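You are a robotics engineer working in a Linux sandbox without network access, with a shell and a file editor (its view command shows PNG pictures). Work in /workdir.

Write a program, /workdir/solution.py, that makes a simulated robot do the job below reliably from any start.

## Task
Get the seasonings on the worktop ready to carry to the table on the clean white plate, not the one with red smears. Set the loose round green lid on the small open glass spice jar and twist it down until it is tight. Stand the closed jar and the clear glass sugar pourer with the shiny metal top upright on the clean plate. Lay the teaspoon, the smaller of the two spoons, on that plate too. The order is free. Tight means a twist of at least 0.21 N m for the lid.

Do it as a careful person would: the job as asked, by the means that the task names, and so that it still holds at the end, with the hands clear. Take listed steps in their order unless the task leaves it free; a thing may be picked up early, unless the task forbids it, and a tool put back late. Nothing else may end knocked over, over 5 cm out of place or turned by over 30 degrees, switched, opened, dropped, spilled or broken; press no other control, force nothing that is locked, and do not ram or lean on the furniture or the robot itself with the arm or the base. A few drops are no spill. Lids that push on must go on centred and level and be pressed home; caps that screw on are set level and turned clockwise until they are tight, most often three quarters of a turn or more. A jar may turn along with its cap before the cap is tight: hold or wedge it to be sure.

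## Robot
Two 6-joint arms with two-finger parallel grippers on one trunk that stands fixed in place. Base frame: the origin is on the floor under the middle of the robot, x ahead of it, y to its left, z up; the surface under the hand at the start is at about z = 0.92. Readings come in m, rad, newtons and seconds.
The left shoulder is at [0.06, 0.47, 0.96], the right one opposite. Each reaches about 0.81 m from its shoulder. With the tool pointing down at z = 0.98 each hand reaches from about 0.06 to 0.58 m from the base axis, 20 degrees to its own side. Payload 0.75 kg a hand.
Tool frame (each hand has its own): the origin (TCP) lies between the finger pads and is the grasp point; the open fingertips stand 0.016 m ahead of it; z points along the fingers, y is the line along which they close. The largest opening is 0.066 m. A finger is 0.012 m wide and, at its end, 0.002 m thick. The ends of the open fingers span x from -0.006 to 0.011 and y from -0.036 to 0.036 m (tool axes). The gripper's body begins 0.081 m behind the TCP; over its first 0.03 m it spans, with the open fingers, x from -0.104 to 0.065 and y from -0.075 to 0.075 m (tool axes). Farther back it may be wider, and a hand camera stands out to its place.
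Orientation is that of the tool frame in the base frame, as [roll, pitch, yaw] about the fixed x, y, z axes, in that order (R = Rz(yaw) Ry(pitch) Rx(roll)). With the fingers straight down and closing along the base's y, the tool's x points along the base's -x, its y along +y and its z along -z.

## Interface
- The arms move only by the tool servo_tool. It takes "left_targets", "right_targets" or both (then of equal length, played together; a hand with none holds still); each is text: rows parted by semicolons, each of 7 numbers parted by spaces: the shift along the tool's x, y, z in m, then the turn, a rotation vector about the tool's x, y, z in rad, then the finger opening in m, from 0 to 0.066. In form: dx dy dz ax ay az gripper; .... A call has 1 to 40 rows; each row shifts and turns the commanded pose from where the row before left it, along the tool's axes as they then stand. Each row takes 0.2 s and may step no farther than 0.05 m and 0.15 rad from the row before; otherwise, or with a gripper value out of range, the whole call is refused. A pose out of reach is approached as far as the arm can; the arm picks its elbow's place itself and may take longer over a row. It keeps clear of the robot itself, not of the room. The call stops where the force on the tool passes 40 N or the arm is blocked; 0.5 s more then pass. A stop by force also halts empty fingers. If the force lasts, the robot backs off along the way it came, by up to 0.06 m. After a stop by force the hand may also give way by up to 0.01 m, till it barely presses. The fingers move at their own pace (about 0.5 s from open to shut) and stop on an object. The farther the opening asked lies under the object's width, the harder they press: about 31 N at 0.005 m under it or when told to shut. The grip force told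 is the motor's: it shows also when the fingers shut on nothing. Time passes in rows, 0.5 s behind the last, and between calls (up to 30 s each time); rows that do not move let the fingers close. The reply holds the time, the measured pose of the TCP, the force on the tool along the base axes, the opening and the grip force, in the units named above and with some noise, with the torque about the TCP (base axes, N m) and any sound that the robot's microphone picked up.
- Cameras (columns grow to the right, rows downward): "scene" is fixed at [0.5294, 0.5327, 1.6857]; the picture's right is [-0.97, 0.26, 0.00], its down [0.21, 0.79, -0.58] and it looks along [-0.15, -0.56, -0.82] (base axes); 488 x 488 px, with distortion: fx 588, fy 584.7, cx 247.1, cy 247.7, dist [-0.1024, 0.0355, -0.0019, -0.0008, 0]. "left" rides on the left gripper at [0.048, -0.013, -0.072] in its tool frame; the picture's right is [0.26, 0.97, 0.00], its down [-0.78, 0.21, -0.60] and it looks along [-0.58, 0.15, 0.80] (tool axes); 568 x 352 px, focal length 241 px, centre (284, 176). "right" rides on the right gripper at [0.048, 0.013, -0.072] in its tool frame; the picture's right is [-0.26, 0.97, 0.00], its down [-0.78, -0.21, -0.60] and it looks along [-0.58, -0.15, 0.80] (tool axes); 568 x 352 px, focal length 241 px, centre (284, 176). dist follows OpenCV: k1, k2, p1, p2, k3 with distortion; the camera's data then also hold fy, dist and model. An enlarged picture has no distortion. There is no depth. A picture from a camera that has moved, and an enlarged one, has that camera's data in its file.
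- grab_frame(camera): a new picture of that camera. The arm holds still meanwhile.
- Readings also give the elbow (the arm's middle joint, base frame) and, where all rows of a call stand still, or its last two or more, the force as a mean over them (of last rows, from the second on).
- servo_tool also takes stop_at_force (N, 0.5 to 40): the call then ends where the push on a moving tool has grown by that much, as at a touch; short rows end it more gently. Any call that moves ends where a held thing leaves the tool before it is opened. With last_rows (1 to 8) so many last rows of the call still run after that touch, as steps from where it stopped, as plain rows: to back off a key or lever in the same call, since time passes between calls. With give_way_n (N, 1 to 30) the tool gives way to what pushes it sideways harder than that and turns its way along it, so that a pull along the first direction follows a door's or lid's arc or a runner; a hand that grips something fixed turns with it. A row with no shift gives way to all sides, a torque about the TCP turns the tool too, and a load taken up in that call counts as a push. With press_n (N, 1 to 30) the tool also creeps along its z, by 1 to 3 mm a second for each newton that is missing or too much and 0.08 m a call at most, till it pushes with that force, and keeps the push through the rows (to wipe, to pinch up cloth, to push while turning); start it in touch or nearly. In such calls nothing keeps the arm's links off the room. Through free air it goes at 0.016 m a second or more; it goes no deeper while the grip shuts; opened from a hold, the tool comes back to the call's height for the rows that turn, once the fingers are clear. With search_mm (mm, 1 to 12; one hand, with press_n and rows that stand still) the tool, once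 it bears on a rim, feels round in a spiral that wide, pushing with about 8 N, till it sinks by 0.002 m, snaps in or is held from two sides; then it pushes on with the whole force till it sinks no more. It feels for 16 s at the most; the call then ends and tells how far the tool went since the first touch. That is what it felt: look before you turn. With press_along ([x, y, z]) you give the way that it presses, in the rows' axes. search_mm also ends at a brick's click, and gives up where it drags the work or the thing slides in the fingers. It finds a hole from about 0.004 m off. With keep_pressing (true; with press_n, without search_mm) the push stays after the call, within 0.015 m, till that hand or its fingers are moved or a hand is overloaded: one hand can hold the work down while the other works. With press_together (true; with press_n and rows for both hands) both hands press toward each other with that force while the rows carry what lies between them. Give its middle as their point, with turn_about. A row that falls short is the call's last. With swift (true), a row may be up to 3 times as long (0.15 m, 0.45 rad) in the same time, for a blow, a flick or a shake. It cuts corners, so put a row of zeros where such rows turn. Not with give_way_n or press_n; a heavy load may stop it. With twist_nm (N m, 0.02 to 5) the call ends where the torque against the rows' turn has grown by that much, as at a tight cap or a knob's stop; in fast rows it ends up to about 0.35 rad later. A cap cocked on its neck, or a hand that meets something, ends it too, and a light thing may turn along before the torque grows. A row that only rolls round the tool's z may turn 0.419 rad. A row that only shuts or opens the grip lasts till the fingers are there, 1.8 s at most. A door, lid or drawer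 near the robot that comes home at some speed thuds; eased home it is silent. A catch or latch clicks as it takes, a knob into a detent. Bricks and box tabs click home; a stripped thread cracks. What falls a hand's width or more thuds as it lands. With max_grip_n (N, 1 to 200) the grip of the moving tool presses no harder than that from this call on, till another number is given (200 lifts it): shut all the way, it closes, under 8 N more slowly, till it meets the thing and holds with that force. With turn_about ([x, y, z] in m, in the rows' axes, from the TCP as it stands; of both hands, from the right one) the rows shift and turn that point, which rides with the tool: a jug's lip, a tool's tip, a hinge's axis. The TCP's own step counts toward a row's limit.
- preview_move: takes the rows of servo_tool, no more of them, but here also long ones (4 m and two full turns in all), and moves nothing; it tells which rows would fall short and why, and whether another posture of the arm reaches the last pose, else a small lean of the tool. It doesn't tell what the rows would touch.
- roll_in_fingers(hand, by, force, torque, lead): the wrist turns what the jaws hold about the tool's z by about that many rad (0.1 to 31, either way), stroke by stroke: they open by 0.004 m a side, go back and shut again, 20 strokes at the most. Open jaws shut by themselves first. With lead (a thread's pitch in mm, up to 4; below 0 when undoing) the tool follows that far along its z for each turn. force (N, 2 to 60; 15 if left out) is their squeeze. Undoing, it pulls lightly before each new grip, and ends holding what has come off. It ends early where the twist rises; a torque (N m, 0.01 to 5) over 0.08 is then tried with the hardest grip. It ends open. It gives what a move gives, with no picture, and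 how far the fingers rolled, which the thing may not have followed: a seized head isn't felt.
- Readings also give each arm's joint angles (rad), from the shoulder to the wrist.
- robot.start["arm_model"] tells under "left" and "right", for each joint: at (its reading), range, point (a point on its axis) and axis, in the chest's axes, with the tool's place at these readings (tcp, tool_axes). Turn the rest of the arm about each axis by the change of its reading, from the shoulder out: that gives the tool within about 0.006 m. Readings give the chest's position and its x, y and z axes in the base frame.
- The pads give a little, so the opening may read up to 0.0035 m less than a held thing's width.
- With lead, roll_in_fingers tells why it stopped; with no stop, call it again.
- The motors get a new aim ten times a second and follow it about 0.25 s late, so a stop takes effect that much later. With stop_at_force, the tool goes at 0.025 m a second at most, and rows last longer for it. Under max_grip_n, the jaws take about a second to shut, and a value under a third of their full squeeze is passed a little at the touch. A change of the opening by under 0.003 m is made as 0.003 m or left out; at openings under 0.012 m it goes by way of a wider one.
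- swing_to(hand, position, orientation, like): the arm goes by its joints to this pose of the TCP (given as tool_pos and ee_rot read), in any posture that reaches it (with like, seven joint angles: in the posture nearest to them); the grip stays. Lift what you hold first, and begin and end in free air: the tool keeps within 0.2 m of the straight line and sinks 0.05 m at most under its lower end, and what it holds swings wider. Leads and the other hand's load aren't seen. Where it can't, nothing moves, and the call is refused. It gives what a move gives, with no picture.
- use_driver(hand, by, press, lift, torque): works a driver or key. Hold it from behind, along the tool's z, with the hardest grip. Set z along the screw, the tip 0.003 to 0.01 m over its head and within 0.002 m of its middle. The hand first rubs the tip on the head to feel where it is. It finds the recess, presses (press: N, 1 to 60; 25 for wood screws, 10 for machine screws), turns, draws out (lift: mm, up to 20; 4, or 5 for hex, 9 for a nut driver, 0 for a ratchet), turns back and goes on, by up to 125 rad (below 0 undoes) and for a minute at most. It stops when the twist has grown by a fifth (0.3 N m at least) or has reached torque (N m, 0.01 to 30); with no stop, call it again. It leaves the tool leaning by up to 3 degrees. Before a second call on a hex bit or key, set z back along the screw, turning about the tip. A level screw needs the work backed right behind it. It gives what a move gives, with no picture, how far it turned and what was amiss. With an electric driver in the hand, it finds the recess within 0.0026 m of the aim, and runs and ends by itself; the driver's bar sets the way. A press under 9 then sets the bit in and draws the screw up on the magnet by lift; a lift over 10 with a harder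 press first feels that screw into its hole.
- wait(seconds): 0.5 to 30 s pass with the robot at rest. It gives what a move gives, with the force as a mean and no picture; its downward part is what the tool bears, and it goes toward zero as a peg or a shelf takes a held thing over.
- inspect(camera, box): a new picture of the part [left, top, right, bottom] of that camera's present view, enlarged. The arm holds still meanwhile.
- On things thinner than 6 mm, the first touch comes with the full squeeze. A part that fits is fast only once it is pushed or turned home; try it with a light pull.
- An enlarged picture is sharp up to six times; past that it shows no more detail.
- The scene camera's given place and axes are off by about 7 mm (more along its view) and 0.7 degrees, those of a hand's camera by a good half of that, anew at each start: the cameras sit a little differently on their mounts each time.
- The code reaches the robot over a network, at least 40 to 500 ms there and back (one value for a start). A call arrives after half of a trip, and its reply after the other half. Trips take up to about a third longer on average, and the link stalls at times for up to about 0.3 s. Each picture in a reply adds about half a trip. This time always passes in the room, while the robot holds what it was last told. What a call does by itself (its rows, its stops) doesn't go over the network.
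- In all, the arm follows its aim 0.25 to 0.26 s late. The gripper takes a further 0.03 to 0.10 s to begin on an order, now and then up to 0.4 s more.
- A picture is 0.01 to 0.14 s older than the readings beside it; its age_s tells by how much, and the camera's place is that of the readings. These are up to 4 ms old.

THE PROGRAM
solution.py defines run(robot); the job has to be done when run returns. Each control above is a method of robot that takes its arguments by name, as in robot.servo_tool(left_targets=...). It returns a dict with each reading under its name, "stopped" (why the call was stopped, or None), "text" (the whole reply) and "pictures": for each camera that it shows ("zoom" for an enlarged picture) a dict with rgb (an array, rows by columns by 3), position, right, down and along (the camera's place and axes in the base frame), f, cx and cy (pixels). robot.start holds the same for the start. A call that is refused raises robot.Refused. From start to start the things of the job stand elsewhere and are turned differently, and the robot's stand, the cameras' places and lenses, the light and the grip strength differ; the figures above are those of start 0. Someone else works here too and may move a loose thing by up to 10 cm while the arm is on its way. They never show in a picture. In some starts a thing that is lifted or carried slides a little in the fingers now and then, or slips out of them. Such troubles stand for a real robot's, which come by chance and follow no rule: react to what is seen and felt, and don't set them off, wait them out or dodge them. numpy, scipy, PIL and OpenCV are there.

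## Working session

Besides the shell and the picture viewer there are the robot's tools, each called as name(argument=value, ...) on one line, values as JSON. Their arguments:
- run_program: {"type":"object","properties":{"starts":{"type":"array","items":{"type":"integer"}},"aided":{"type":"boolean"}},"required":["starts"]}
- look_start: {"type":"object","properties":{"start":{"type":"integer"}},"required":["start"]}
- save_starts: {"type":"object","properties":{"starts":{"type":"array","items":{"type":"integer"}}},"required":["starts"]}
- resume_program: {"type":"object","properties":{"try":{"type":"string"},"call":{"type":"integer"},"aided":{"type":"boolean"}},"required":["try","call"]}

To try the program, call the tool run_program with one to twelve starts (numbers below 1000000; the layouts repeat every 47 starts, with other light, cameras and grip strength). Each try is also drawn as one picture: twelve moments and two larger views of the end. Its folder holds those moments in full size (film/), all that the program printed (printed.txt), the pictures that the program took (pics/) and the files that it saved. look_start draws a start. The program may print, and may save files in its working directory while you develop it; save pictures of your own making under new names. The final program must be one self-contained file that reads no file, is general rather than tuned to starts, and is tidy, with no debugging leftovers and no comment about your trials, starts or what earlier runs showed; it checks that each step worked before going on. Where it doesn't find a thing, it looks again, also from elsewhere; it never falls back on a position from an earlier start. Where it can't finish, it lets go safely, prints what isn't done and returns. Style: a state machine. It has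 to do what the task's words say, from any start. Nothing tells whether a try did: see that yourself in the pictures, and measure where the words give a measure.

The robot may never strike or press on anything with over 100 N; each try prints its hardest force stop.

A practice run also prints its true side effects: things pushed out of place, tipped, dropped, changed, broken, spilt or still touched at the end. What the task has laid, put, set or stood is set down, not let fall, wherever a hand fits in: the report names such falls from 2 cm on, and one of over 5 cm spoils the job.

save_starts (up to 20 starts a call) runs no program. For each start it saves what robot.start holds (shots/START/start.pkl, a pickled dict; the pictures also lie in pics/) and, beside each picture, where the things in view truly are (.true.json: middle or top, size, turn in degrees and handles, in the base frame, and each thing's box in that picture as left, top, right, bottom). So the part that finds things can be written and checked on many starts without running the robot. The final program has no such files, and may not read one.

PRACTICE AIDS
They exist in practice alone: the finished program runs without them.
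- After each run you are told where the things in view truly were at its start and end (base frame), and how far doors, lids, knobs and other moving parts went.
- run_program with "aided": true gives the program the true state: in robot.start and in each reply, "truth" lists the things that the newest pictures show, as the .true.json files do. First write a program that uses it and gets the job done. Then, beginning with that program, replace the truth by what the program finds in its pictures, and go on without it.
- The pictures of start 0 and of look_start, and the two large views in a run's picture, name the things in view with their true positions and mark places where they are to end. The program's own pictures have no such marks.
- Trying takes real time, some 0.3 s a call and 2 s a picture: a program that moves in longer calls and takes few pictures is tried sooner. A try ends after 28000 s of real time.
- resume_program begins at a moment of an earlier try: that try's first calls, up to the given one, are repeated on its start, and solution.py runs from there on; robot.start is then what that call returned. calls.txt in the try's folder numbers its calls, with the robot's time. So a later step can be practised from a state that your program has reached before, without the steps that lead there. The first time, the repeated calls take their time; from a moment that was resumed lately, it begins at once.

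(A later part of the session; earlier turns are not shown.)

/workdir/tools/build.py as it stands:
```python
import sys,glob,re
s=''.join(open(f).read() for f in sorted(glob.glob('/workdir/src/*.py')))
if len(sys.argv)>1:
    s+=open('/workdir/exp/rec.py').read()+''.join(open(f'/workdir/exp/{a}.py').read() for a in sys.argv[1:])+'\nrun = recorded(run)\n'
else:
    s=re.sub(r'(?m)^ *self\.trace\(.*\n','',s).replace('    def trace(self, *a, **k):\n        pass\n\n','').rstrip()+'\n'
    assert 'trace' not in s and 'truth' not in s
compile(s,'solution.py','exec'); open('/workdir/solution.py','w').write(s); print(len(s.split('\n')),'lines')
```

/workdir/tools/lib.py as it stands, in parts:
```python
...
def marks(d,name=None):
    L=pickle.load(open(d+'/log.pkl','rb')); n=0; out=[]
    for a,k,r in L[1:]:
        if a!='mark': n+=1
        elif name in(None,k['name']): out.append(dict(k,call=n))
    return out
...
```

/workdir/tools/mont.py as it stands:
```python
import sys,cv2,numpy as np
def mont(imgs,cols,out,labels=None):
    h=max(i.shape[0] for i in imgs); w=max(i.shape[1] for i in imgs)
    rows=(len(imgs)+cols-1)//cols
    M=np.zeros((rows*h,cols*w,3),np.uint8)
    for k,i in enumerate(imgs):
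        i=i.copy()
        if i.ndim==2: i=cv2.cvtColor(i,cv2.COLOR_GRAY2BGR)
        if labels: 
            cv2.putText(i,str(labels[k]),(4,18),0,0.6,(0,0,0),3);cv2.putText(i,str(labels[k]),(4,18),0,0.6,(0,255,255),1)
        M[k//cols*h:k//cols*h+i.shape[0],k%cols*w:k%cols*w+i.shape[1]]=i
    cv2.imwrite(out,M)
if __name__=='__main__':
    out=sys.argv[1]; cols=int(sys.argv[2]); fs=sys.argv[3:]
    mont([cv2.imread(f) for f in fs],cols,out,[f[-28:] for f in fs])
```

```bash
cd /workdir && cat src/d_find.py
```

```text
# ---------------------------------------------------------------- finding the things

# The things as parts: colour, share in the score, and shape (of round parts: radius, lowest and highest point).
PARTS = {
    "plate": [("white", 1.0, (0.1, 0.02, 0.02))],
    "lid": [("green", 1.0, (0.0193, 0.0, 0.018))],
    "jar": [("jar", 0.45, (0.0205, 0.002, 0.068)), ("olive", 0.15, (0.0195, 0.054, 0.068)),
            ("busy", 0.4, (0.0175, 0.08, 0.1))],
    "closed jar": [("jar", 0.15, (0.0205, 0.002, 0.067)), ("olive", 0.35, (0.0195, 0.053, 0.067)),
                   ("green", 0.5, (0.0193, 0.086, 0.104))],
    "pourer": [("grey", 0.6, (0.031, 0.0025, 0.0285)), ("busy", 0.4, (0.033, 0.001, 0.0275))],
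    "spoon": [("grey", 0.57, "handle"), ("grey", 0.43, "bowl")],
}
# The teaspoon from the end of its handle to the tip of its bowl: place along it, half width, height.
SPOON = np.array([[-0.065, 0.0045, 0.002], [-0.053, 0.0045, 0.0025], [-0.04, 0.004, 0.004], [-0.027, 0.0037, 0.006],
                  [-0.014, 0.0032, 0.009], [-0.001, 0.0026, 0.0115], [0.012, 0.002, 0.013], [0.028, 0.008, 0.01],
                  [0.037, 0.013, 0.009], [0.047, 0.0145, 0.009], [0.057, 0.013, 0.009], [0.066, 0.008, 0.009]])
SPOON_ARCH = np.array([0, 0.0005, 0.002, 0.004, 0.007, 0.009, 0.01, 0.005, 0.001, 0, 0.001, 0.005])
SPOON_PARTS = {"handle": slice(0, 7), "bowl": slice(7, 12)}
# A colour that each thing shows, whichever way it is seen, at a height over its middle.
CUES = {"plate": ("white", 0.01), "lid": ("green", 0.009), "jar": ("olive", 0.062), "pourer": ("grey", 0.018),
        "closed jar": ("green", 0.096), "spoon": ("grey", 0.009)}
SURE = {"plate": 0.3, "lid": 0.4, "jar": 0.28, "pourer": 0.3, "spoon": 0.25}
SEARCH = Sheet(0.004, y=(-0.5, 0.5))


def round_outline(radius, low, high, eyes, gap):
    """Points just inside and just outside the outline of an upright cylinder, as eyes at these offsets see it."""
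    limit = np.arccos(np.minimum(radius / np.linalg.norm(eyes[:, :2], axis=1, keepdims=True), 1))
    count, levels = (15, 0) if high == low else (7, 2 if high - low < radius else 4)
    arc = np.linspace(-0.9, 0.9, count)
    front, back = arc * limit, np.pi + arc * (np.pi - limit)
    angles = np.c_[front, np.where(eyes[:, 2:] > high, back, front), np.tile([-1, 1], levels) * limit]
    angles += np.arctan2(eyes[:, 1:2], eyes[:, :1])
    heights = np.r_[[low] * count, [high] * count, np.repeat(np.linspace(low, high, levels + 2)[1:-1], 2)]
    lift = np.r_[[-0.6] * count, [0.6] * count, [0] * 2 * levels] * (high > low)
    return [np.stack([(radius + g) * np.cos(angles), (radius + g) * np.sin(angles),
                      np.broadcast_to(heights + g * lift, angles.shape)], -1) for g in (-gap, gap)]


def spoon_outline(part, gap):
    """Points just inside and just outside the outline of the spoon's handle or bowl."""
    rows, tip, sides = SPOON[SPOON_PARTS[part]], (-0.069 if part == "handle" else 0.07), []
    for g in (-gap, gap):
        half = np.maximum(rows[:, 1] + g, 0)
        along, across = np.r_[rows[:, 0], rows[:, 0], [tip + np.sign(tip) * g] * 2], np.r_[half, -half, 0.001, -0.001]
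        sides.append(np.c_[along, across, np.interp(along, SPOON[:, 0], SPOON[:, 2])])
    return sides


def match(name, places, views, gap, floor=0.0, lean=(0, 0, 0)):
    """How well a thing's outline fits the pictures at each place (x, y, turn), and how much of it they show."""
    feet, weights = places * [1, 1, 0] + np.outer(TABLE + floor, UP), np.array([part[1] for part in PARTS[name]])
    axes = (Rotation.from_rotvec(lean) * Rotation.from_rotvec(places * UP * (name == "spoon"))).as_matrix()
    total, seen = np.zeros((2, len(weights), len(places)))
    for k, (colour, _, shape) in enumerate(PARTS[name]):
        for view in views:
            outline = spoon_outline(shape, gap) if name == "spoon" else round_outline(*shape, view.eye - feet, gap)
            inner, outer = (view.project(feet[:, None] + points @ axes.transpose(0, 2, 1)) for points in outline)
            shown = sample(view.clear, inner) * sample(view.clear, outer)
            shown *= np.minimum(0.001 * view.lens[0, 0] / np.linalg.norm(view.eye - feet, axis=1)[:, None], 1.7) ** 2
            rating = view.showing(colour, np.mean(floor))
            total[k] += (shown * (sample(rating, inner) - sample(rating, outer))).mean(1)
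            seen[k] += shown.mean(1)
    return weights @ (total / (seen + 0.1)), weights @ seen


def refine(place, rate, turns):
    """Climbs from a place to the one near it that is rated best, by ever finer steps."""
    moves = np.array(list(itertools.product((-1, 0, 1), (-1, 0, 1), turns))) * [1, 1, 20]
    for step, gap in ((0.003, 0.005), (0.0015, 0.003), (0.0007, 0.002), (0.0003, 0.0015)):
        for _ in range(5):
            best = moves[rate(place + step * moves, gap).argmax()]
            place = place + step * best
            if not best.any():
                break
    return place


def hints(name, views, near, within, floor):
    """The places (x, y, turn), no farther than `within` from a point, at which the pictures show a thing's colour."""
    colour, height = CUES[name]
    seen = sum(v.from_above(v.clear, SEARCH, floor + height) for v in views)
    cue = sum(v.from_above(v.showing(colour, floor) * v.clear, SEARCH, floor + height) for v in views) / (seen + 0.2)
    if name == "plate":
        cue = cv2.blur(cue * np.minimum(seen, 1), (31, 31)) / (cv2.blur(np.minimum(seen, 1), (31, 31)) + 0.1)
    cells = cue > 0.4
    if name == "spoon":
        spots = blur(cue, 2) - blur(cue, 5)
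        cells = (spots > 0.1) & (spots == ndimage.maximum_filter(spots, 3))
    places = SEARCH.place(np.argwhere(cells)) * [1, 1, 0]
    if name == "spoon":
        # The cue marks the bowl; try the handle all round it.
        turns = np.arange(0, 2 * np.pi, 0.07)
        places = (places[:, None] + np.c_[-0.047 * np.cos(turns), -0.047 * np.sin(turns), turns]).reshape(-1, 3)
    return places[np.linalg.norm(places[:, :2] - near[:2], axis=1) < within]


def best_few(places, rate):
    """Up to three distinct places that are rated best."""
    found, scores = [], rate(places) if len(places) else None
    while len(found) < 3 and len(places):
        found.append(places[scores.argmax()])
        others = np.linalg.norm(places[:, :2] - found[-1][:2], axis=1) > 0.025
        places, scores = places[others], scores[others]
    return found


def fit_lid(place, views, floors):
    """The score, place and height of the lid's lower edge that suit the pictures best, for a lid near a place."""
    places = place + 0.001 * np.array(list(itertools.product(range(-7, 8), range(-7, 8), [0])))
    unlikely = (np.linalg.norm(places - place, axis=1) / 0.025) ** 2
    scores = np.array([match("lid", places, views, 0.0017, floor)[0] - unlikely for floor in floors])
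    weights = np.exp((scores - scores.max()) / 0.02)
    weights /= weights.sum()
    return scores.max(), weights.sum(0) @ places, weights.sum(1) @ floors


def find_neck(place, view):
    """The place of the jar's neck, corrected across a level view: the rings of its thread mirror about its axis."""
    across = np.cross(place - view.eye, UP)
    across *= 0.00025 / np.linalg.norm(across)
    light = np.log(blur(view.rgb[..., 1].astype(np.float32), 0.8) + 4)
    edges = blur(np.minimum(np.hypot(*np.gradient(light)), 0.19), 0.7)
    points = place + np.arange(-96, 97)[:, None] * across + (TABLE + np.arange(0.084, 0.112, 0.0005))[:, None, None] * UP
    windows = np.lib.stride_tricks.sliding_window_view(sample(edges, view.project(points)), 169, axis=1)
    windows = windows - windows.mean(2, keepdims=True)
    return place + (((windows * windows[..., ::-1]).sum((0, 2)) / (windows ** 2).sum((0, 2))).argmax() - 12) * across
```

```bash
cd /workdir && python3 - <<'E'
import glob,cv2,sys,json,numpy as np
sys.path.insert(0,'tools')
from mont import mont
ims=[];labs=[]
for d in sorted(glob.glob('runs/05[12]_start*')):
    js=sorted(glob.glob(d+'/pics/*zoom*.png'))
    # last look: scene, left, right views of plate, jar, pourer, spoon
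    f=js[-11] if len(js)>11 else js[-1]
    im=cv2.imread(f); s=330/max(im.shape[:2]); ims.append(cv2.resize(im,None,fx=s,fy=s,interpolation=cv2.INTER_AREA)); labs.append(d[-4:])
mont(ims,4,'view/ends.png',labs)
E
python3 tools/build.py dev
```

```text
1786 lines
```

View /workdir/view/ends.png

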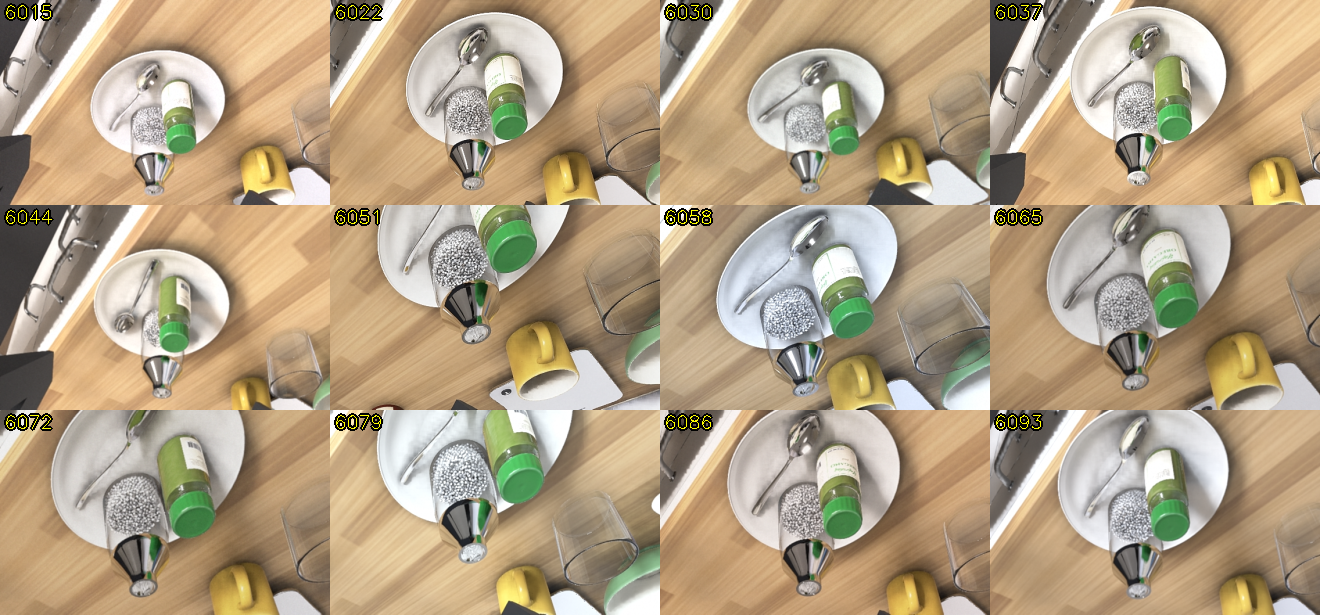

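run_program(starts=[6079,7004,7006,7007,7008,7011], aided=true)

```text
start 6079: the program ran to its end; ended at 528 s after 333 calls; force stops 0; side effects: none; picture: runs/053_start6079/film.png
truly, at the start (base frame, m): teaspoon middle [0.333, -0.095, 0.927], turned -150.0 degrees; side plate middle [0.356, 0.262, 0.93], turned -162.0 degrees; spice jar middle [0.508, -0.14, 0.97], turned 65.0 degrees; sugar pourer middle [0.529, -0.042, 0.987], turned -168.0 degrees; lid middle [0.43, -0.25, 0.929], turned -90.0 degrees; coffee tin lid middle [0.605, -0.145, 0.988], turned -90.0 degrees; dishwasher tablet middle [0.547, -0.242, 0.931], turned -86.0 degrees; ground coffee tin middle [0.605, -0.145, 0.955], turned -90.0 degrees; dishwasher tablet middle [0.546, -0.283, 0.931], turned -96.0 degrees; tumbler middle [0.555, 0.295, 0.966], turned -90.0 degrees; mug middle [0.598, 0.175, 0.967], turned 155.0 degrees; tablet dish middle [0.565, -0.28, 0.934], turned -90.0 degrees; dishwasher tablet middle [0.585, -0.26, 0.931], turned -82.0 degrees; dishwasher tablet middle [0.582, -0.312, 0.931], turned -102.0 degrees
truly, at the end (base frame, m): teaspoon middle [0.313, 0.254, 0.937], turned 101.0 degrees; side plate middle [0.356, 0.262, 0.93], turned -162.0 degrees; spice jar middle [0.356, 0.3, 0.976], turned 135.0 degrees; sugar pourer middle [0.369, 0.234, 0.994], turned -154.0 degrees; lid middle [0.356, 0.3, 1.021], turned -15.0 degrees; spoon middle [0.35, 0.55, 0.929], turned -90.0 degrees
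truly, parts that move: kitchen scale tare button slides from 0 (shut) to 2 (open) mm: -0 at the start, -0 to -0 on the way, -0 at the end; kettle lid turns from 0 (shut) to 82 (open) degrees: -0 at the start, -0 to -0 on the way, -0 at the end; kettle switch turns from 0 (shut) to 14 (open) degrees: 0 at the start, 0 to 0 on the way, 0 at the end; top drawer slides from 0 (shut) to 585 (open) mm: 0 at the start, 0 to 0 on the way, 0 at the end; left hot plate heat dial turns from 210 (shut) to 0 (open) degrees: 210 at the start, 210 to 210 on the way, 210 at the end
In stand_jar: the jar has slid in the fingers.

start 7004: the program ran to its end; ended at 401 s after 274 calls; force stops 0; side effects: none; picture: runs/053_start7004/film.png
truly, at the start (base frame, m): teaspoon middle [0.423, -0.038, 0.927], turned 7.0 degrees; side plate middle [0.369, 0.21, 0.93], turned -153.0 degrees; spice jar middle [0.491, -0.134, 0.97], turned -125.0 degrees; sugar pourer middle [0.602, 0.049, 0.987], turned 172.0 degrees; lid middle [0.43, -0.25, 0.929], turned -90.0 degrees; coffee tin lid middle [0.605, -0.145, 0.988], turned -90.0 degrees; dishwasher tablet middle [0.547, -0.242, 0.931], turned -86.0 degrees; tumbler middle [0.555, 0.295, 0.966], turned -90.0 degrees; ground coffee tin middle [0.605, -0.145, 0.955], turned -90.0 degrees; mug middle [0.598, 0.175, 0.967], turned 155.0 degrees; dishwasher tablet middle [0.546, -0.283, 0.931], turned -96.0 degrees; tablet dish middle [0.565, -0.28, 0.934], turned -90.0 degrees; dishwasher tablet middle [0.585, -0.26, 0.931], turned -82.0 degrees; dishwasher tablet middle [0.582, -0.312, 0.931], turned -102.0 degrees
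truly, at the end (base frame, m): teaspoon middle [0.326, 0.217, 0.937], turned 80.0 degrees; side plate middle [0.369, 0.21, 0.93], turned -153.0 degrees; spice jar middle [0.392, 0.242, 0.976], turned -89.0 degrees; sugar pourer middle [0.37, 0.179, 0.994], turned 167.0 degrees; lid middle [0.392, 0.242, 1.021], turned -28.0 degrees; spoon middle [0.35, 0.55, 0.929], turned -90.0 degrees
truly, parts that move: kitchen scale tare button slides from 0 (shut) to 2 (open) mm: -0 at the start, -0 to -0 on the way, -0 at the end; kettle lid turns from 0 (shut) to 82 (open) degrees: -0 at the start, -0 to -0 on the way, -0 at the end; kettle switch turns from 0 (shut) to 14 (open) degrees: 0 at the start, 0 to 0 on the way, 0 at the end; top drawer slides from 0 (shut) to 585 (open) mm: 0 at the start, 0 to 0 on the way, 0 at the end; left hot plate heat dial turns from 210 (shut) to 0 (open) degrees: 210 at the start, 210 to 210 on the way, 210 at the end; store cupboard drawer slides from 0 (shut) to 585 (open) mm: 0 at the start, 0 to 0 on the way, 0 at the end

start 7006: the program ran to its end; ended at 466 s after 314 calls; force stops 0; side effects: none; picture: runs/053_start7006/film.png
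truly, at the start (base frame, m): teaspoon middle [0.434, -0.101, 0.927], turned -5.0 degrees; side plate middle [0.456, 0.172, 0.93], turned -12.0 degrees; spice jar middle [0.563, -0.106, 0.97], turned 32.0 degrees; sugar pourer middle [0.66, 0.057, 0.987], turned -9.0 degrees; lid middle [0.53, -0.25, 0.929], turned -90.0 degrees
truly, at the end (base frame, m): teaspoon middle [0.418, 0.181, 0.936], turned 79.0 degrees; side plate middle [0.456, 0.172, 0.93], turned -12.0 degrees; spice jar middle [0.482, 0.199, 0.976], turned 72.0 degrees; sugar pourer middle [0.459, 0.14, 0.994], turned -14.0 degrees; lid middle [0.482, 0.199, 1.021], turned -6.0 degrees
truly, parts that move: kitchen scale tare button slides from 0 (shut) to 2 (open) mm: -0 at the start, -0 to -0 on the way, -0 at the end; kettle switch turns from 0 (shut) to 14 (open) degrees: 0 at the start, 0 to 0 on the way, 0 at the end; top drawer slides from 0 (shut) to 585 (open) mm: 0 at the start, 0 to 0 on the way, 0 at the end; left hot plate heat dial turns from 210 (shut) to 0 (open) degrees: 210 at the start, 210 to 210 on the way, 210 at the end; kettle lid turns from 0 (shut) to 82 (open) degrees: -0 at the start, -0 to -0 on the way, -0 at the end
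In lay_spoon: the spoon isn't in the fingers as it should be.

start 7007: the program ran to its end; ended at 432 s after 297 calls; force stops 0; side effects: none; picture: runs/053_start7007/film.png
truly, at the start (base frame, m): teaspoon middle [0.39, -0.197, 0.927], turned -8.0 degrees; side plate middle [0.352, 0.153, 0.93], turned 95.0 degrees; spice jar middle [0.517, -0.233, 0.97], turned -145.0 degrees; sugar pourer middle [0.439, -0.088, 0.987], turned 64.0 degrees; lid middle [0.43, -0.35, 0.929], turned -90.0 degrees; tumbler middle [0.555, 0.195, 0.966], turned -90.0 degrees; mug middle [0.598, 0.075, 0.967], turned 155.0 degrees; coffee tin lid middle [0.605, -0.245, 0.988], turned -90.0 degrees; dishwasher tablet middle [0.547, -0.342, 0.931], turned -86.0 degrees; dishwasher tablet middle [0.546, -0.383, 0.931], turned -96.0 degrees; ground coffee tin middle [0.605, -0.245, 0.955], turned -90.0 degrees; tablet dish middle [0.565, -0.38, 0.934], turned -90.0 degrees; dishwasher tablet middle [0.585, -0.36, 0.931], turned -82.0 degrees; spoon middle [0.35, 0.45, 0.929], turned -90.0 degrees; dishwasher tablet middle [0.582, -0.412, 0.931], turned -102.0 degrees; espresso cup middle [0.605, 0.29, 0.948], turned -140.0 degrees
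truly, at the end (base frame, m): teaspoon middle [0.309, 0.153, 0.937], turned 89.0 degrees; side plate middle [0.352, 0.153, 0.93], turned 95.0 degrees; spice jar middle [0.362, 0.186, 0.976], turned -95.0 degrees; sugar pourer middle [0.359, 0.123, 0.994], turned 82.0 degrees; lid middle [0.362, 0.186, 1.021], turned -43.0 degrees; spoon middle [0.35, 0.45, 0.929], turned -90.0 degrees
truly, parts that move: kitchen scale tare button slides from 0 (shut) to 2 (open) mm: -0 at the start, -0 to -0 on the way, -0 at the end; kettle lid turns from 0 (shut) to 82 (open) degrees: -0 at the start, -0 to -0 on the way, -0 at the end; top drawer slides from 0 (shut) to 585 (open) mm: 0 at the start, 0 to 0 on the way, 0 at the end; left hot plate heat dial turns from 210 (shut) to 0 (open) degrees: 210 at the start, 210 to 210 on the way, 210 at the end; kettle switch turns from 0 (shut) to 14 (open) degrees: 0 at the start, 0 to 0 on the way, 0 at the end

start 7008: the program ran to its end; ended at 579 s after 405 calls; force stops 0; side effects: none; picture: runs/053_start7008/film.png
truly, at the start (base frame, m): teaspoon middle [0.35, -0.125, 0.927], turned -97.0 degrees; side plate middle [0.383, 0.101, 0.93], turned -178.0 degrees; spice jar middle [0.415, -0.094, 0.97], turned -87.0 degrees; sugar pourer middle [0.567, -0.031, 0.987], turned -106.0 degrees; lid middle [0.43, -0.3, 0.929], turned -90.0 degrees; coffee tin lid middle [0.605, -0.195, 0.988], turned -90.0 degrees; dishwasher tablet middle [0.547, -0.292, 0.931], turned -86.0 degrees; ground coffee tin middle [0.605, -0.195, 0.955], turned -90.0 degrees; dishwasher tablet middle [0.546, -0.333, 0.931], turned -96.0 degrees; tablet dish middle [0.565, -0.33, 0.934], turned -90.0 degrees;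 tumbler middle [0.555, 0.245, 0.966], turned -90.0 degrees; dishwasher tablet middle [0.585, -0.31, 0.931], turned -82.0 degrees; mug middle [0.598, 0.125, 0.967], turned 155.0 degrees; dishwasher tablet middle [0.582, -0.362, 0.931], turned -102.0 degrees; kettle switch middle [0.693, -0.193, 0.958], turned to 0.0 degrees (shut 0.0, open 14.0); spoon middle [0.35, 0.5, 0.929], turned -90.0 degrees
truly, at the end (base frame, m): teaspoon middle [0.341, 0.101, 0.937], turned -91.0 degrees; side plate middle [0.383, 0.101, 0.93], turned -178.0 degrees; spice jar middle [0.384, 0.137, 0.976], turned -86.0 degrees; sugar pourer middle [0.398, 0.073, 0.994], turned -89.0 degrees; lid middle [0.384, 0.137, 1.021], turned -14.0 degrees; spoon middle [0.35, 0.5, 0.929], turned -90.0 degrees
truly, parts that move: kettle switch turns from 0 (shut) to 14 (open) degrees: 0 at the start, 0 to 0 on the way, 0 at the end; kitchen scale tare button slides from 0 (shut) to 2 (open) mm: -0 at the start, -0 to -0 on the way, -0 at the end; kettle lid turns from 0 (shut) to 82 (open) degrees: -0 at the start, -0 to -0 on the way, -0 at the end; top drawer slides from 0 (shut) to 585 (open) mm: 0 at the start, 0 to 0 on the way, 0 at the end; left hot plate heat dial turns from 210 (shut) to 0 (open) degrees: 210 at the start, 210 to 210 on the way, 210 at the end; second drawer slides from 0 (shut) to 585 (open) mm: 0 at the start, 0 to 0 on the way, 0 at the end; store cupboard drawer slides from 0 (shut) to 585 (open) mm: 0 at the start, 0 to 0 on the way, 0 at the end
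In seat_lid: the lid has tipped in the fingers.
In seat_lid: the lid has tipped in the fingers.

start 7011: the program ran to its end; ended at 479 s after 330 calls; force stops 0; side effects: none; picture: runs/053_start7011/film.png
truly, at the start (base frame, m): teaspoon middle [0.492, -0.03, 0.927], turned -168.0 degrees; side plate middle [0.428, 0.214, 0.93], turned 169.0 degrees; spice jar middle [0.472, -0.119, 0.97], turned 180.0 degrees; sugar pourer middle [0.64, 0.084, 0.987], turned 107.0 degrees; lid middle [0.48, -0.2, 0.929], turned -90.0 degrees; dishwasher tablet middle [0.597, -0.192, 0.931], turned -86.0 degrees; coffee tin lid middle [0.655, -0.095, 0.988], turned -90.0 degrees; dishwasher tablet middle [0.596, -0.233, 0.931], turned -96.0 degrees; ground coffee tin middle [0.655, -0.095, 0.955], turned -90.0 degrees; tablet dish middle [0.615, -0.23, 0.934], turned -90.0 degrees; dishwasher tablet middle [0.635, -0.21, 0.931], turned -82.0 degrees; mug middle [0.648, 0.225, 0.967], turned 155.0 degrees; dishwasher tablet middle [0.632, -0.262, 0.931], turned -102.0 degrees
truly, at the end (base frame, m): teaspoon middle [0.389, 0.207, 0.936], turned 98.0 degrees; side plate middle [0.428, 0.214, 0.93], turned 169.0 degrees; spice jar middle [0.438, 0.251, 0.976], turned -157.0 degrees; sugar pourer middle [0.445, 0.187, 0.994], turned 105.0 degrees; lid middle [0.438, 0.251, 1.021], turned -144.0 degrees
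truly, parts that move: kitchen scale tare button slides from 0 (shut) to 2 (open) mm: -0 at the start, -0 to -0 on the way, -0 at the end; top drawer slides from 0 (shut) to 585 (open) mm: 0 at the start, 0 to 0 on the way, 0 at the end; kettle switch turns from 0 (shut) to 14 (open) degrees: 0 at the start, 0 to 0 on the way, 0 at the end; kettle lid turns from 0 (shut) to 82 (open) degrees: -0 at the start, -0 to -0 on the way, -0 at the end; left hot plate heat dial turns from 210 (shut) to 0 (open) degrees: 210 at the start, 210 to 210 on the way, 210 at the end; second drawer slides from 0 (shut) to 585 (open) mm: 0 at the start, 0 to 0 on the way, 0 at the end
In lay_spoon: the spoon isn't in the fingers as it should be.
```

```bash
cd /workdir; cp final_v2.py solution.py; python3 tools/sum.py runs/053_* 2>&1 | cut -c1-420; python3 tools/tr.py runs/053_start7008 | grep -n "lid\|trouble" | cut -c1-200 | head -60
```

```text
053_start6079 spo:r2 spo:l1 jar:r2 f108 sank12 refused@148 f87 T1.7:14 f86 T3.5:9 f86 T4.7:46 jar:l2 RECOVER@234 jar:l3 pou:l3 | tilts [9, 0, 0, 0] lid-jar 45
053_start7004 spo:l4 jar:r1 f108 sank1 f86 T1.7:11 f86 T3.5:10 f86 T5.0:71 jar:l3 pou:l3 | tilts [28, 0, 0, 0] lid-jar 45
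053_start7006 spo:r5 RECOVER@60 spo:l5 jar:r2 f110 sank4 f112 sank2 refused@167 f88 T1.7:12 f88 T3.5:10 f87 T5.0:46 jar:l3 down+8@271 pou:l4 | tilts [32, 0, 0, 0] lid-jar 45
053_start7007 spo:r5 jar:r3 f112 sank12 refused@130 f87 T1.6:7 f86 T3.3:10 f86 T4.9:30 f86 T5.4:50 jar:l2 pou:r4 | tilts [9, 0, 0, 0] lid-jar 45
053_start7008 spo:r4 jar:r1 f108 sank6 RECOVER@130 f111 sank6 refused@193 RECOVER@195 down+3@199 f111 sank12 refused@261 f87 T1.7:12 f86 T3.5:14 f86 T4.9:45 jar:l3 pou:r3 | tilts [26, 0, 0, 0] lid-jar 45
053_start7011 spo:l14 RECOVER@58 spo:l2 jar:r1 f110 sank1 f87 T1.7:9 f87 T3.5:11 f86 T5.2:9 f86 T6.0:58 jar:l3 pou:l3 | tilts [26, 0, 0, 0] lid-jar 45
2:     rv: pla 0.89 [ 2. -1.], jar 0.60 [ 1. -1.], pou 0.79 [ 2. -1.], lid 0.92 [ 2. -1.], spo 0.83 [ 2. -1.]
18:87 154s slide jar slide=0.018 best=0.356 none=0.239
30:111 185s state take_lid
31:120 196s at grasp lid miss=[ 0.2  0.1  0.5 -0.2  0.   0.1] err=[0. 0.]
32:121 198s shut lid width=38.2 miss=[ 0.3  0.6  0.5 -0.2 -0.   0.1]
33:122 204s state seat_lid
34:125 206s lid lid score=0.891 shift=[-0.9 -0.   0. ] floor=0.108 err=[ 0.3 -0.2] z118 tilt 1
35:127 208s over lid miss=[-0.3  0.4 -0.1  0.1 -0.1  0.1]
37:128 227s sought lid miss=[  2.4   4.  -11.6   2.7  -5.5   0.3] sank=0.006 z108 tilt 8
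38:130 230s trouble 
40:134 242s down lid width=39.6 miss=[-0.1  0.  -0.9  0.1 -0.2  0.3]
41:136 245s placed lid goal=[ 432. -301.   24.] z9 tilt 0
46:159 266s again lid score=0.512 shift=[-2.5  2.   0. ] err=[-1.5 -1. ] z9 tilt 0
53:175 287s state take_lid
54:183 298s at grasp lid miss=[ 0.2  0.3 -0.5  0.1 -0.3 -0.1] err=[-1.5 -1. ]
55:184 299s shut lid width=38.0 miss=[ 0.1  0.1 -1.3  0.1 -0.1 -0.1]
56:185 305s state seat_lid
57:188 307s lid lid score=0.875 shift=[0.4 0.5 0. ] floor=0.111 err=[-0.9  1.2] z120 tilt 0
58:192 312s over lid miss=[ 0.5  0.9  0.8  0.  -0.   0.1]
60:193 314s sought lid miss=[  0.5   1.6 -11.2   0.3  -0.3   0.1] sank=0.006 z102 tilt 25
62:195 318s trouble 
64:199 329s down lid width=37.7 miss=[-0.6 -0.   3.4  0.2 -0.2  0.1]
65:201 332s placed lid goal=[ 429. -299.   25.] z9 tilt 0
70:224 353s again lid score=0.51 shift=[-3.   0.5  0. ] err=[-0.5 -0.5] z9 tilt 0
77:240 374s state take_lid
79:251 388s at grasp lid miss=[-0.3  0.7  0.2  0.   0.3 -0.1] err=[-0.5 -0.5]
80:252 389s shut lid width=37.4 miss=[ 0.1  0.6  0.4 -0.   0.3 -0.1]
81:253 395s state seat_lid
82:256 397s lid lid score=0.927 shift=[0.1 0.7 0. ] floor=0.111 err=[-0.1  1.4] z120 tilt 0
83:260 401s over lid miss=[-0.5 -0.3 -0.8 -0.3  0.2 -0.2]
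85:261 408s sought lid miss=[ -2.3   1.5 -16.2  -1.1  -0.6   0.6] sank=0.012 z97 tilt 0
87:263 412s state twist_lid
88:266 413s lid lid score=0.696 shift=[-1.4 -0.2  0. ] floor=0.087 err=[ 0.3 -0.6] z98 tilt 0
89:280 428s stroke lid torques=[9, 5, 7, 8, 11, 10, 12, 4, 6, 9] turned=1.732
90:282 430s state twist_lid
91:285 436s lid lid score=0.692 shift=[-2.7 -0.5  0. ] floor=0.086 err=[-0.   0.1] z96 tilt 0
92:298 450s stroke lid torques=[11, 10, 6, 7, 9, 14, 5, 9, 10, 6] turned=3.464
93:300 453s state twist_lid
94:303 458s lid lid score=0.661 shift=[-3.6 -0.5  0. ] floor=0.086 err=[-0.9  0.2] z95 tilt 1
95:319 475s stroke lid torques=[10, 6, 8, 12, 13, 21, 25, 35, 33, 29, 37, 39, 45] turned=4.864
104:346 519s slide jar slide=0.0 best=0.566 none=0.566
105:350 522s slide jar slide=0.002 best=0.53 none=0.53
106:354 526s slide jar slide=0.002 best=0.537 none=0.537
```

```bash
cd /workdir && python3 - <<'E'
exec(open('/workdir/tools/lib.py').read())
for m in marks('runs/053_start6079'):
    if m['name']=='review': print(m['call'],m['thing'],'seen %.1f score %.2f'%(m['seen'],m['score']),end=' | ')
    if m['name'] in('moved','plan','carried'): print('\n',m['call'],m['name'],m['thing'],{k:np.round(v,2) if k!='arm' and v is not None else v for k,v in m.items() if k in('score','new','shift','arm','goal')})
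E
```

```text
 46 plan spoon {'arm': None, 'goal': None}

 46 plan spoon {'arm': 'right', 'goal': array([0.32, 0.  , 5.24])}
50 plate seen 0.6 score 0.45 | 50 jar seen 2.5 score 0.53 | 50 pourer seen 1.6 score 0.75 | 50 lid seen 3.3 score 0.91 | 50 spoon seen 3.9 score 0.86 | 54 plate seen 0.3 score 0.23 | 54 jar seen 2.6 score 0.45 | 54 pourer seen 1.7 score 0.69 | 54 lid seen 3.1 score 0.91 | 54 spoon seen 5.1 score 0.82 | 
 57 carried spoon {}
60 plate seen 1.0 score 0.85 | 60 jar seen 2.3 score 0.50 | 60 pourer seen 0.8 score 0.69 | 60 lid seen 0.0 score 0.00 | 
 70 plan spoon {'arm': 'left', 'goal': array([0.3 , 0.25, 1.77])}
74 plate seen 1.6 score 0.64 | 74 jar seen 3.3 score 0.54 | 74 pourer seen 1.0 score 0.76 | 74 lid seen 0.3 score 0.70 | 74 spoon seen 3.7 score 0.71 | 78 plate seen 0.7 score 0.79 | 78 jar seen 3.5 score 0.54 | 78 pourer seen 1.1 score 0.73 | 78 lid seen 0.4 score 0.69 | 78 spoon seen 4.9 score 0.74 | 
 84 carried spoon {}
87 plate seen 2.7 score 0.63 | 87 jar seen 0.0 score 0.00 | 87 pourer seen 0.0 score 0.00 | 87 lid seen 0.0 score 0.00 | 
 96 plan jar {'arm': 'right', 'goal': array([ 0.37, -0.12,  0.83])}
100 plate seen 0.0 score 0.00 | 100 jar seen 4.2 score 0.51 | 100 pourer seen 3.2 score 0.73 | 100 lid seen 3.8 score 0.91 | 100 spoon seen 0.0 score 0.00 | 104 plate seen 0.0 score 0.00 | 104 jar seen 4.7 score 0.53 | 104 pourer seen 4.0 score 0.76 | 104 lid seen 3.8 score 0.89 | 104 spoon seen 0.0 score 0.00 | 
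 111 carried jar {}
114 plate seen 0.5 score 0.28 | 114 pourer seen 2.5 score 0.76 | 114 lid seen 2.4 score 0.87 | 114 spoon seen 0.5 score 0.20 | 127 plate seen 0.7 score 0.18 | 127 jar seen 3.0 score 0.55 | 127 pourer seen 1.6 score 0.73 | 127 lid seen 3.4 score 0.88 | 127 spoon seen 0.5 score 0.11 | 131 plate seen 0.4 score 0.33 | 131 jar seen 5.0 score 0.40 | 131 pourer seen 1.6 score 0.67 | 131 lid seen 3.4 score 0.89 | 131 spoon seen 0.0 score 0.00 | 137 plate seen 0.0 score 0.00 | 137 jar seen 0.7 score 0.32 | 137 pourer seen 1.6 score 0.61 | 137 lid seen 2.8 score 0.89 | 137 spoon seen 0.0 score 0.00 | 140 plate seen 0.0 score 0.00 | 140 jar seen 0.2 score 0.22 | 140 pourer seen 1.4 score 0.56 | 140 lid seen 3.9 score 0.88 | 140 spoon seen 0.0 score 0.00 | 
 218 plan jar {'arm': 'left', 'goal': array([ 0.35,  0.3 , -0.53])}
222 plate seen 0.5 score 0.20 | 222 jar seen 3.1 score 0.70 | 222 pourer seen 1.6 score 0.69 | 222 spoon seen 0.1 score 0.07 | 226 plate seen 0.2 score 0.14 | 226 jar seen 4.6 score 0.71 | 226 pourer seen 2.0 score 0.73 | 226 spoon seen 0.1 score 0.13 | 
 257 plan jar {'arm': 'left', 'goal': array([ 0.35,  0.3 , -0.53])}
261 plate seen 0.4 score 0.20 | 261 jar seen 3.0 score 0.71 | 261 pourer seen 1.8 score 0.70 | 261 spoon seen 0.1 score 0.04 | 265 plate seen 0.2 score 0.13 | 265 jar seen 4.7 score 0.73 | 265 pourer seen 1.8 score 0.68 | 265 spoon seen 0.1 score 0.05 | 
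 282 carried jar {}
285 plate seen 3.3 score 0.65 | 285 pourer seen 0.3 score 0.30 | 285 spoon seen 2.8 score 0.63 | 
 296 plan pourer {'arm': 'left', 'goal': array([ 0.36,  0.24, -0.65])}
300 plate seen 0.7 score 0.45 | 300 jar seen 0.0 score 0.00 | 300 pourer seen 3.3 score 0.72 | 300 spoon seen 0.6 score 0.26 | 304 plate seen 0.5 score 0.36 | 304 jar seen 0.0 score 0.00 | 304 pourer seen 3.3 score 0.68 | 304 spoon seen 0.6 score 0.24 | 
 308 carried pourer {}
311 plate seen 2.4 score 0.37 | 311 jar seen 0.6 score 0.61 | 311 spoon seen 2.2 score 0.53 | 
```

```bash
cd /workdir && cat tools/seat_stats.py; python3 tools/seat_stats.py 48 2>&1 | cut -c1-200 | tail -40; cat tools/lib.py
```

```text
exec(open('/workdir/tools/lib.py').read())
for d in sorted(glob.glob('runs/0[123]*_start*')):
    if int(d[5:8])<int(sys.argv[1]) or not os.path.exists(d+'/log.pkl'): continue
    M=marks(d)
    for i,m in enumerate(M):
        if m['name']=='over' and M[i+1]['name']=='sought':
            l,s=M[i-1],M[i+1]; T=lambda m,n:np.array(m['truth'][NAMES[n]]['centre'])
            if m['truth']['lid']['tilt']>90: continue
            R=l['tools'][1]; ax=np.array([R[:2,0],R[:2,1]]); Lz=l['tools'][0][:2,2]; la=np.array([Lz,[-Lz[1],Lz[0]]])
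            off=(T(m,'lid')-T(m,'jar'))[:2]*1e3; jar=m['places']['jar']; est=(l['place']-jar)[:2]*1e3; tru=(T(l,'lid')-T(l,'jar'))[:2]*1e3; nom=((R@np.linalg.inv(CAP_HOLD))[:2,3]-jar[:2])*1e3
            print('%-13s'%d[5:],'off',off.round(0),'|%.1f|'%np.linalg.norm(off),'fit-true(left axes)',(la@(est-tru)).round(1),'(right axes)',(ax@(est-tru)).round(1),'nom-true',(ax@(nom-tru)).round(1),'sank %.0f dz %.0f tilt %s z%.0f'%(s['sank']*1e3,s['miss'][2]*1e3,s['truth']['lid']['tilt'],T(s,'lid')[2]*1e3-920))
import sys,glob,pickle,time,os
sys.path.insert(0,'/workdir/tools')
for f in sorted(glob.glob('/workdir/src/*.py')): exec(compile(open(f).read(),f,'exec'))
from mont import mont
from types import SimpleNamespace as NS
np.set_printoptions(suppress=True,linewidth=220,precision=2)
def bgr(i): return np.ascontiguousarray(i[...,::-1])
def load_log(d):
    """-> start, list of (name, kwargs, reply) with pictures decoded"""
    L=pickle.load(open(d+'/log.pkl','rb'))
    for n,k,r in L:
        for p in (r.get('pictures') or {}).values() if isinstance(r,dict) else ():
            if 'png' in p: p['rgb']=cv2.imdecode(p.pop('png'),1)
    return L[0][2],L[1:]
def load_views(d):
    st,L=load_log(d); rb=NS(start=st); arms={h:Arm(rb,h) for h in SHOULDER}; V=[]
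    for i,(n,k,r) in enumerate(L):
        if n in('grab_frame','inspect'):
            if k['camera'] in arms:
                a=arms[k['camera']]; v=View(a,list(r['pictures'].values())[0],a.finger_hulls()); v.truth=r.get('truth'); v.call=i; V.append(v)
        elif isinstance(r,dict) and 'left_tool_pos' in r:
            for a in arms.values(): a.note(r)
    return arms,V,L
def old_views(d):
    L=pickle.load(open(d+'/log.pkl','rb')); rb=NS(start=L[0][1]); arms={h:Arm(rb,h) for h in SHOULDER}; V=[]
    for t,r,e in L:
        if t=='pic': a=arms[e[0]]; a.note(e[2]); V.append(View(a,r['pictures'][e[0]],a.finger_hulls()))
    return arms,V,None
def cal_views(d,n=18):
    """calibrated views of a run (cached)"""
    old='006_' in d; arms,V,L=(old_views if old else load_views)(d); S=V if old else V[:n]
    if not os.path.exists(d+'/cal.pkl'):
        tips={a:find_fingertips([v for v in S if v.owner is a]) for a in arms.values()}
        sh=calibrate(S,tips); pickle.dump(({h:a.errors for h,a in arms.items()},[v.slack for v in S],sh[0] if isinstance(sh,tuple) else sh),open(d+'/cal.pkl','wb'))
    E,K,sh=pickle.load(open(d+'/cal.pkl','rb'))
    for h in arms: arms[h].errors=E[h]
    for v,k in zip(S,K): v.slack=k
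    for v in V: v.update()
    return arms,V,L
NAMES={'lid':'lid','jar':'spice jar','pourer':'sugar pourer','spoon':'teaspoon','plate':'side plate'}
def start_truth(d):
    s=int(d.rstrip('/').split('start')[-1])%47; T={}
    import json
    for c in ['scene','left','right']:
        for t in json.load(open(f'/workdir/shots/{s}/pics/000_{c}.true.json'))['things']: T.setdefault(t['name'],t)
    return {k:np.array([*T[n]['centre'][:2],np.radians(T[n]['yaw'])]) for k,n in NAMES.items() if n in T}
def lid_offset(V,lid):
    P=[]; lid=np.r_[lid[:2],0.929]
    for v in V:
        uv=v.project(lid)
        if not(30<uv[0]<540 and 25<uv[1]<320): continue
        f=v.rgb.astype(float); g=((f[...,1]>1.25*f[...,0])&(f[...,1]>1.25*f[...,2])).astype(np.uint8); k,lab,st,cen=cv2.connectedComponentsWithStats(g)
        i=lab[int(uv[1]),int(uv[0])]
        if i==0: continue
        ray=v.axes@np.linalg.inv(v.lens)@np.r_[cen[i],1]; P.append(v.eye+ray*(lid[2]-v.eye[2])/ray[2]-lid)
    return np.r_[np.median(P,0)[:2],0]
def run_views(d,lo=0,hi=9999):
    """call number -> View as the program had it, with .truth (name->dict) as known then"""
    L=pickle.load(open(d+'/log.pkl','rb')); n=0; out={}; truth={}; ci=0
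    for name,k,r in L:
        if name=='mark': continue
        for t in r.get('truth') or []: truth[t['name']]=t
        if name=='start': continue
        n+=1
        if 'view' in r and lo<=n<=hi:
            p=list(r['pictures'].values())[0]; p['rgb']=cv2.imdecode(p['png'],1); o=SceneCamera(); o.plain_view=True; o.wood=list(r['view']['wood']); o.side=k['camera']
            v=View(o,p); v.eye,v.axes=r['view']['eye'],r['view']['axes']; v.clear=np.unpackbits(r['view']['clear'])[:v.clear.size].reshape(v.clear.shape).astype(np.float32)
            o.wood=list(r['view']['wood']); v.read_colours(); v.truth={a:truth[b] for a,b in NAMES.items() if b in truth}; v.side=k['camera']; v.call=n; out[n]=v
    return out
def marks(d,name=None):
    L=pickle.load(open(d+'/log.pkl','rb')); n=0; out=[]
    for a,k,r in L[1:]:
        if a!='mark': n+=1
        elif name in(None,k['name']): out.append(dict(k,call=n))
    return out
def frame_offset(d):
    """calibrated minus true xy, from the survey's lid and plate"""
    F={m['thing']:m for m in marks(d,'found')}
    return np.r_[np.mean([(F[k]['found'][0][1] if 'found' in F[k] else F[k]['place'])[:2]-F[k]['truth'][NAMES[k]]['centre'][:2] for k in('lid','jar','plate')],0),0]
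def shade(v): return (bgr(v.rgb)*(0.6+0.4*v.clear[...,None])).astype(np.uint8)
def survey_views(d):
    """uncalibrated survey views of a run, rebuilt with the present code"""
    L=pickle.load(open(d+'/log.pkl','rb')); rb=NS(start=L[0][2]); arms={h:Arm(rb,h) for h in SHOULDER}; own=dict(arms,scene=SceneCamera()); V=[]
    for n,k,r in L[1:]:
        if n=='mark':
            if k['name'] in('found','surveyed'): break
        elif n in('grab_frame','inspect'):
            p=dict(list(r['pictures'].values())[0]); p['rgb']=cv2.imdecode(p['png'],1); o=own[k['camera']]
            v=View(o,p,[h for a in arms.values() for h in a.finger_hulls()+([] if a is o else a.body_hulls())],n=='inspect'); v.zoom=n=='inspect'; V.append(v)
        elif 'left_tool_pos' in r:
            for a in arms.values(): a.note(r)
    return arms,V
def tips_of(arms,V): return {a:find_fingertips([v for v in V if v.owner is a and not v.zoom]) for a in arms.values()}
def frame_errors(d,V):
    T=start_truth(d); o={}
    for side in('left','right'):
        W=[v for v in V if v.owner.side==side and not v.zoom]; f=find('spoon',W,T['spoon'],.07); o[side]=((f[0][1]-T['spoon'])[:2]*1e3).round(1) if f else None
    return o

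def recal(d):
    arms,V=survey_views(d)
    if any(v.zoom for v in V): V=[v for v in V if v.zoom or v.owner.side!='scene']
    f=d+'/cal2.pkl'; own={v.owner.side:v.owner for v in V}
    if not os.path.exists(f):
        ok=calibrate(V,list(arms.values())); pickle.dump(({h:o.errors for h,o in own.items()},[v.slack for v in V],ok),open(f,'wb'))
    E,K,ok=pickle.load(open(f,'rb'))
    for h in own: own[h].errors=E[h]
    for v,k in zip(V,K): v.slack=k; v.update()
    return arms,V,ok
def mk(side,w,p):
    p=dict(p); p['rgb']=cv2.imdecode(p['png'],1); o=SceneCamera(); o.plain_view=True; o.wood=list(w['wood']); o.side=side
    v=View(o,p); v.eye,v.axes=w['eye'],w['axes']; v.clear=np.unpackbits(w['clear'])[:v.clear.size].reshape(v.clear.shape).astype(np.float32); o.wood=list(w['wood']); v.read_colours(); return v
```

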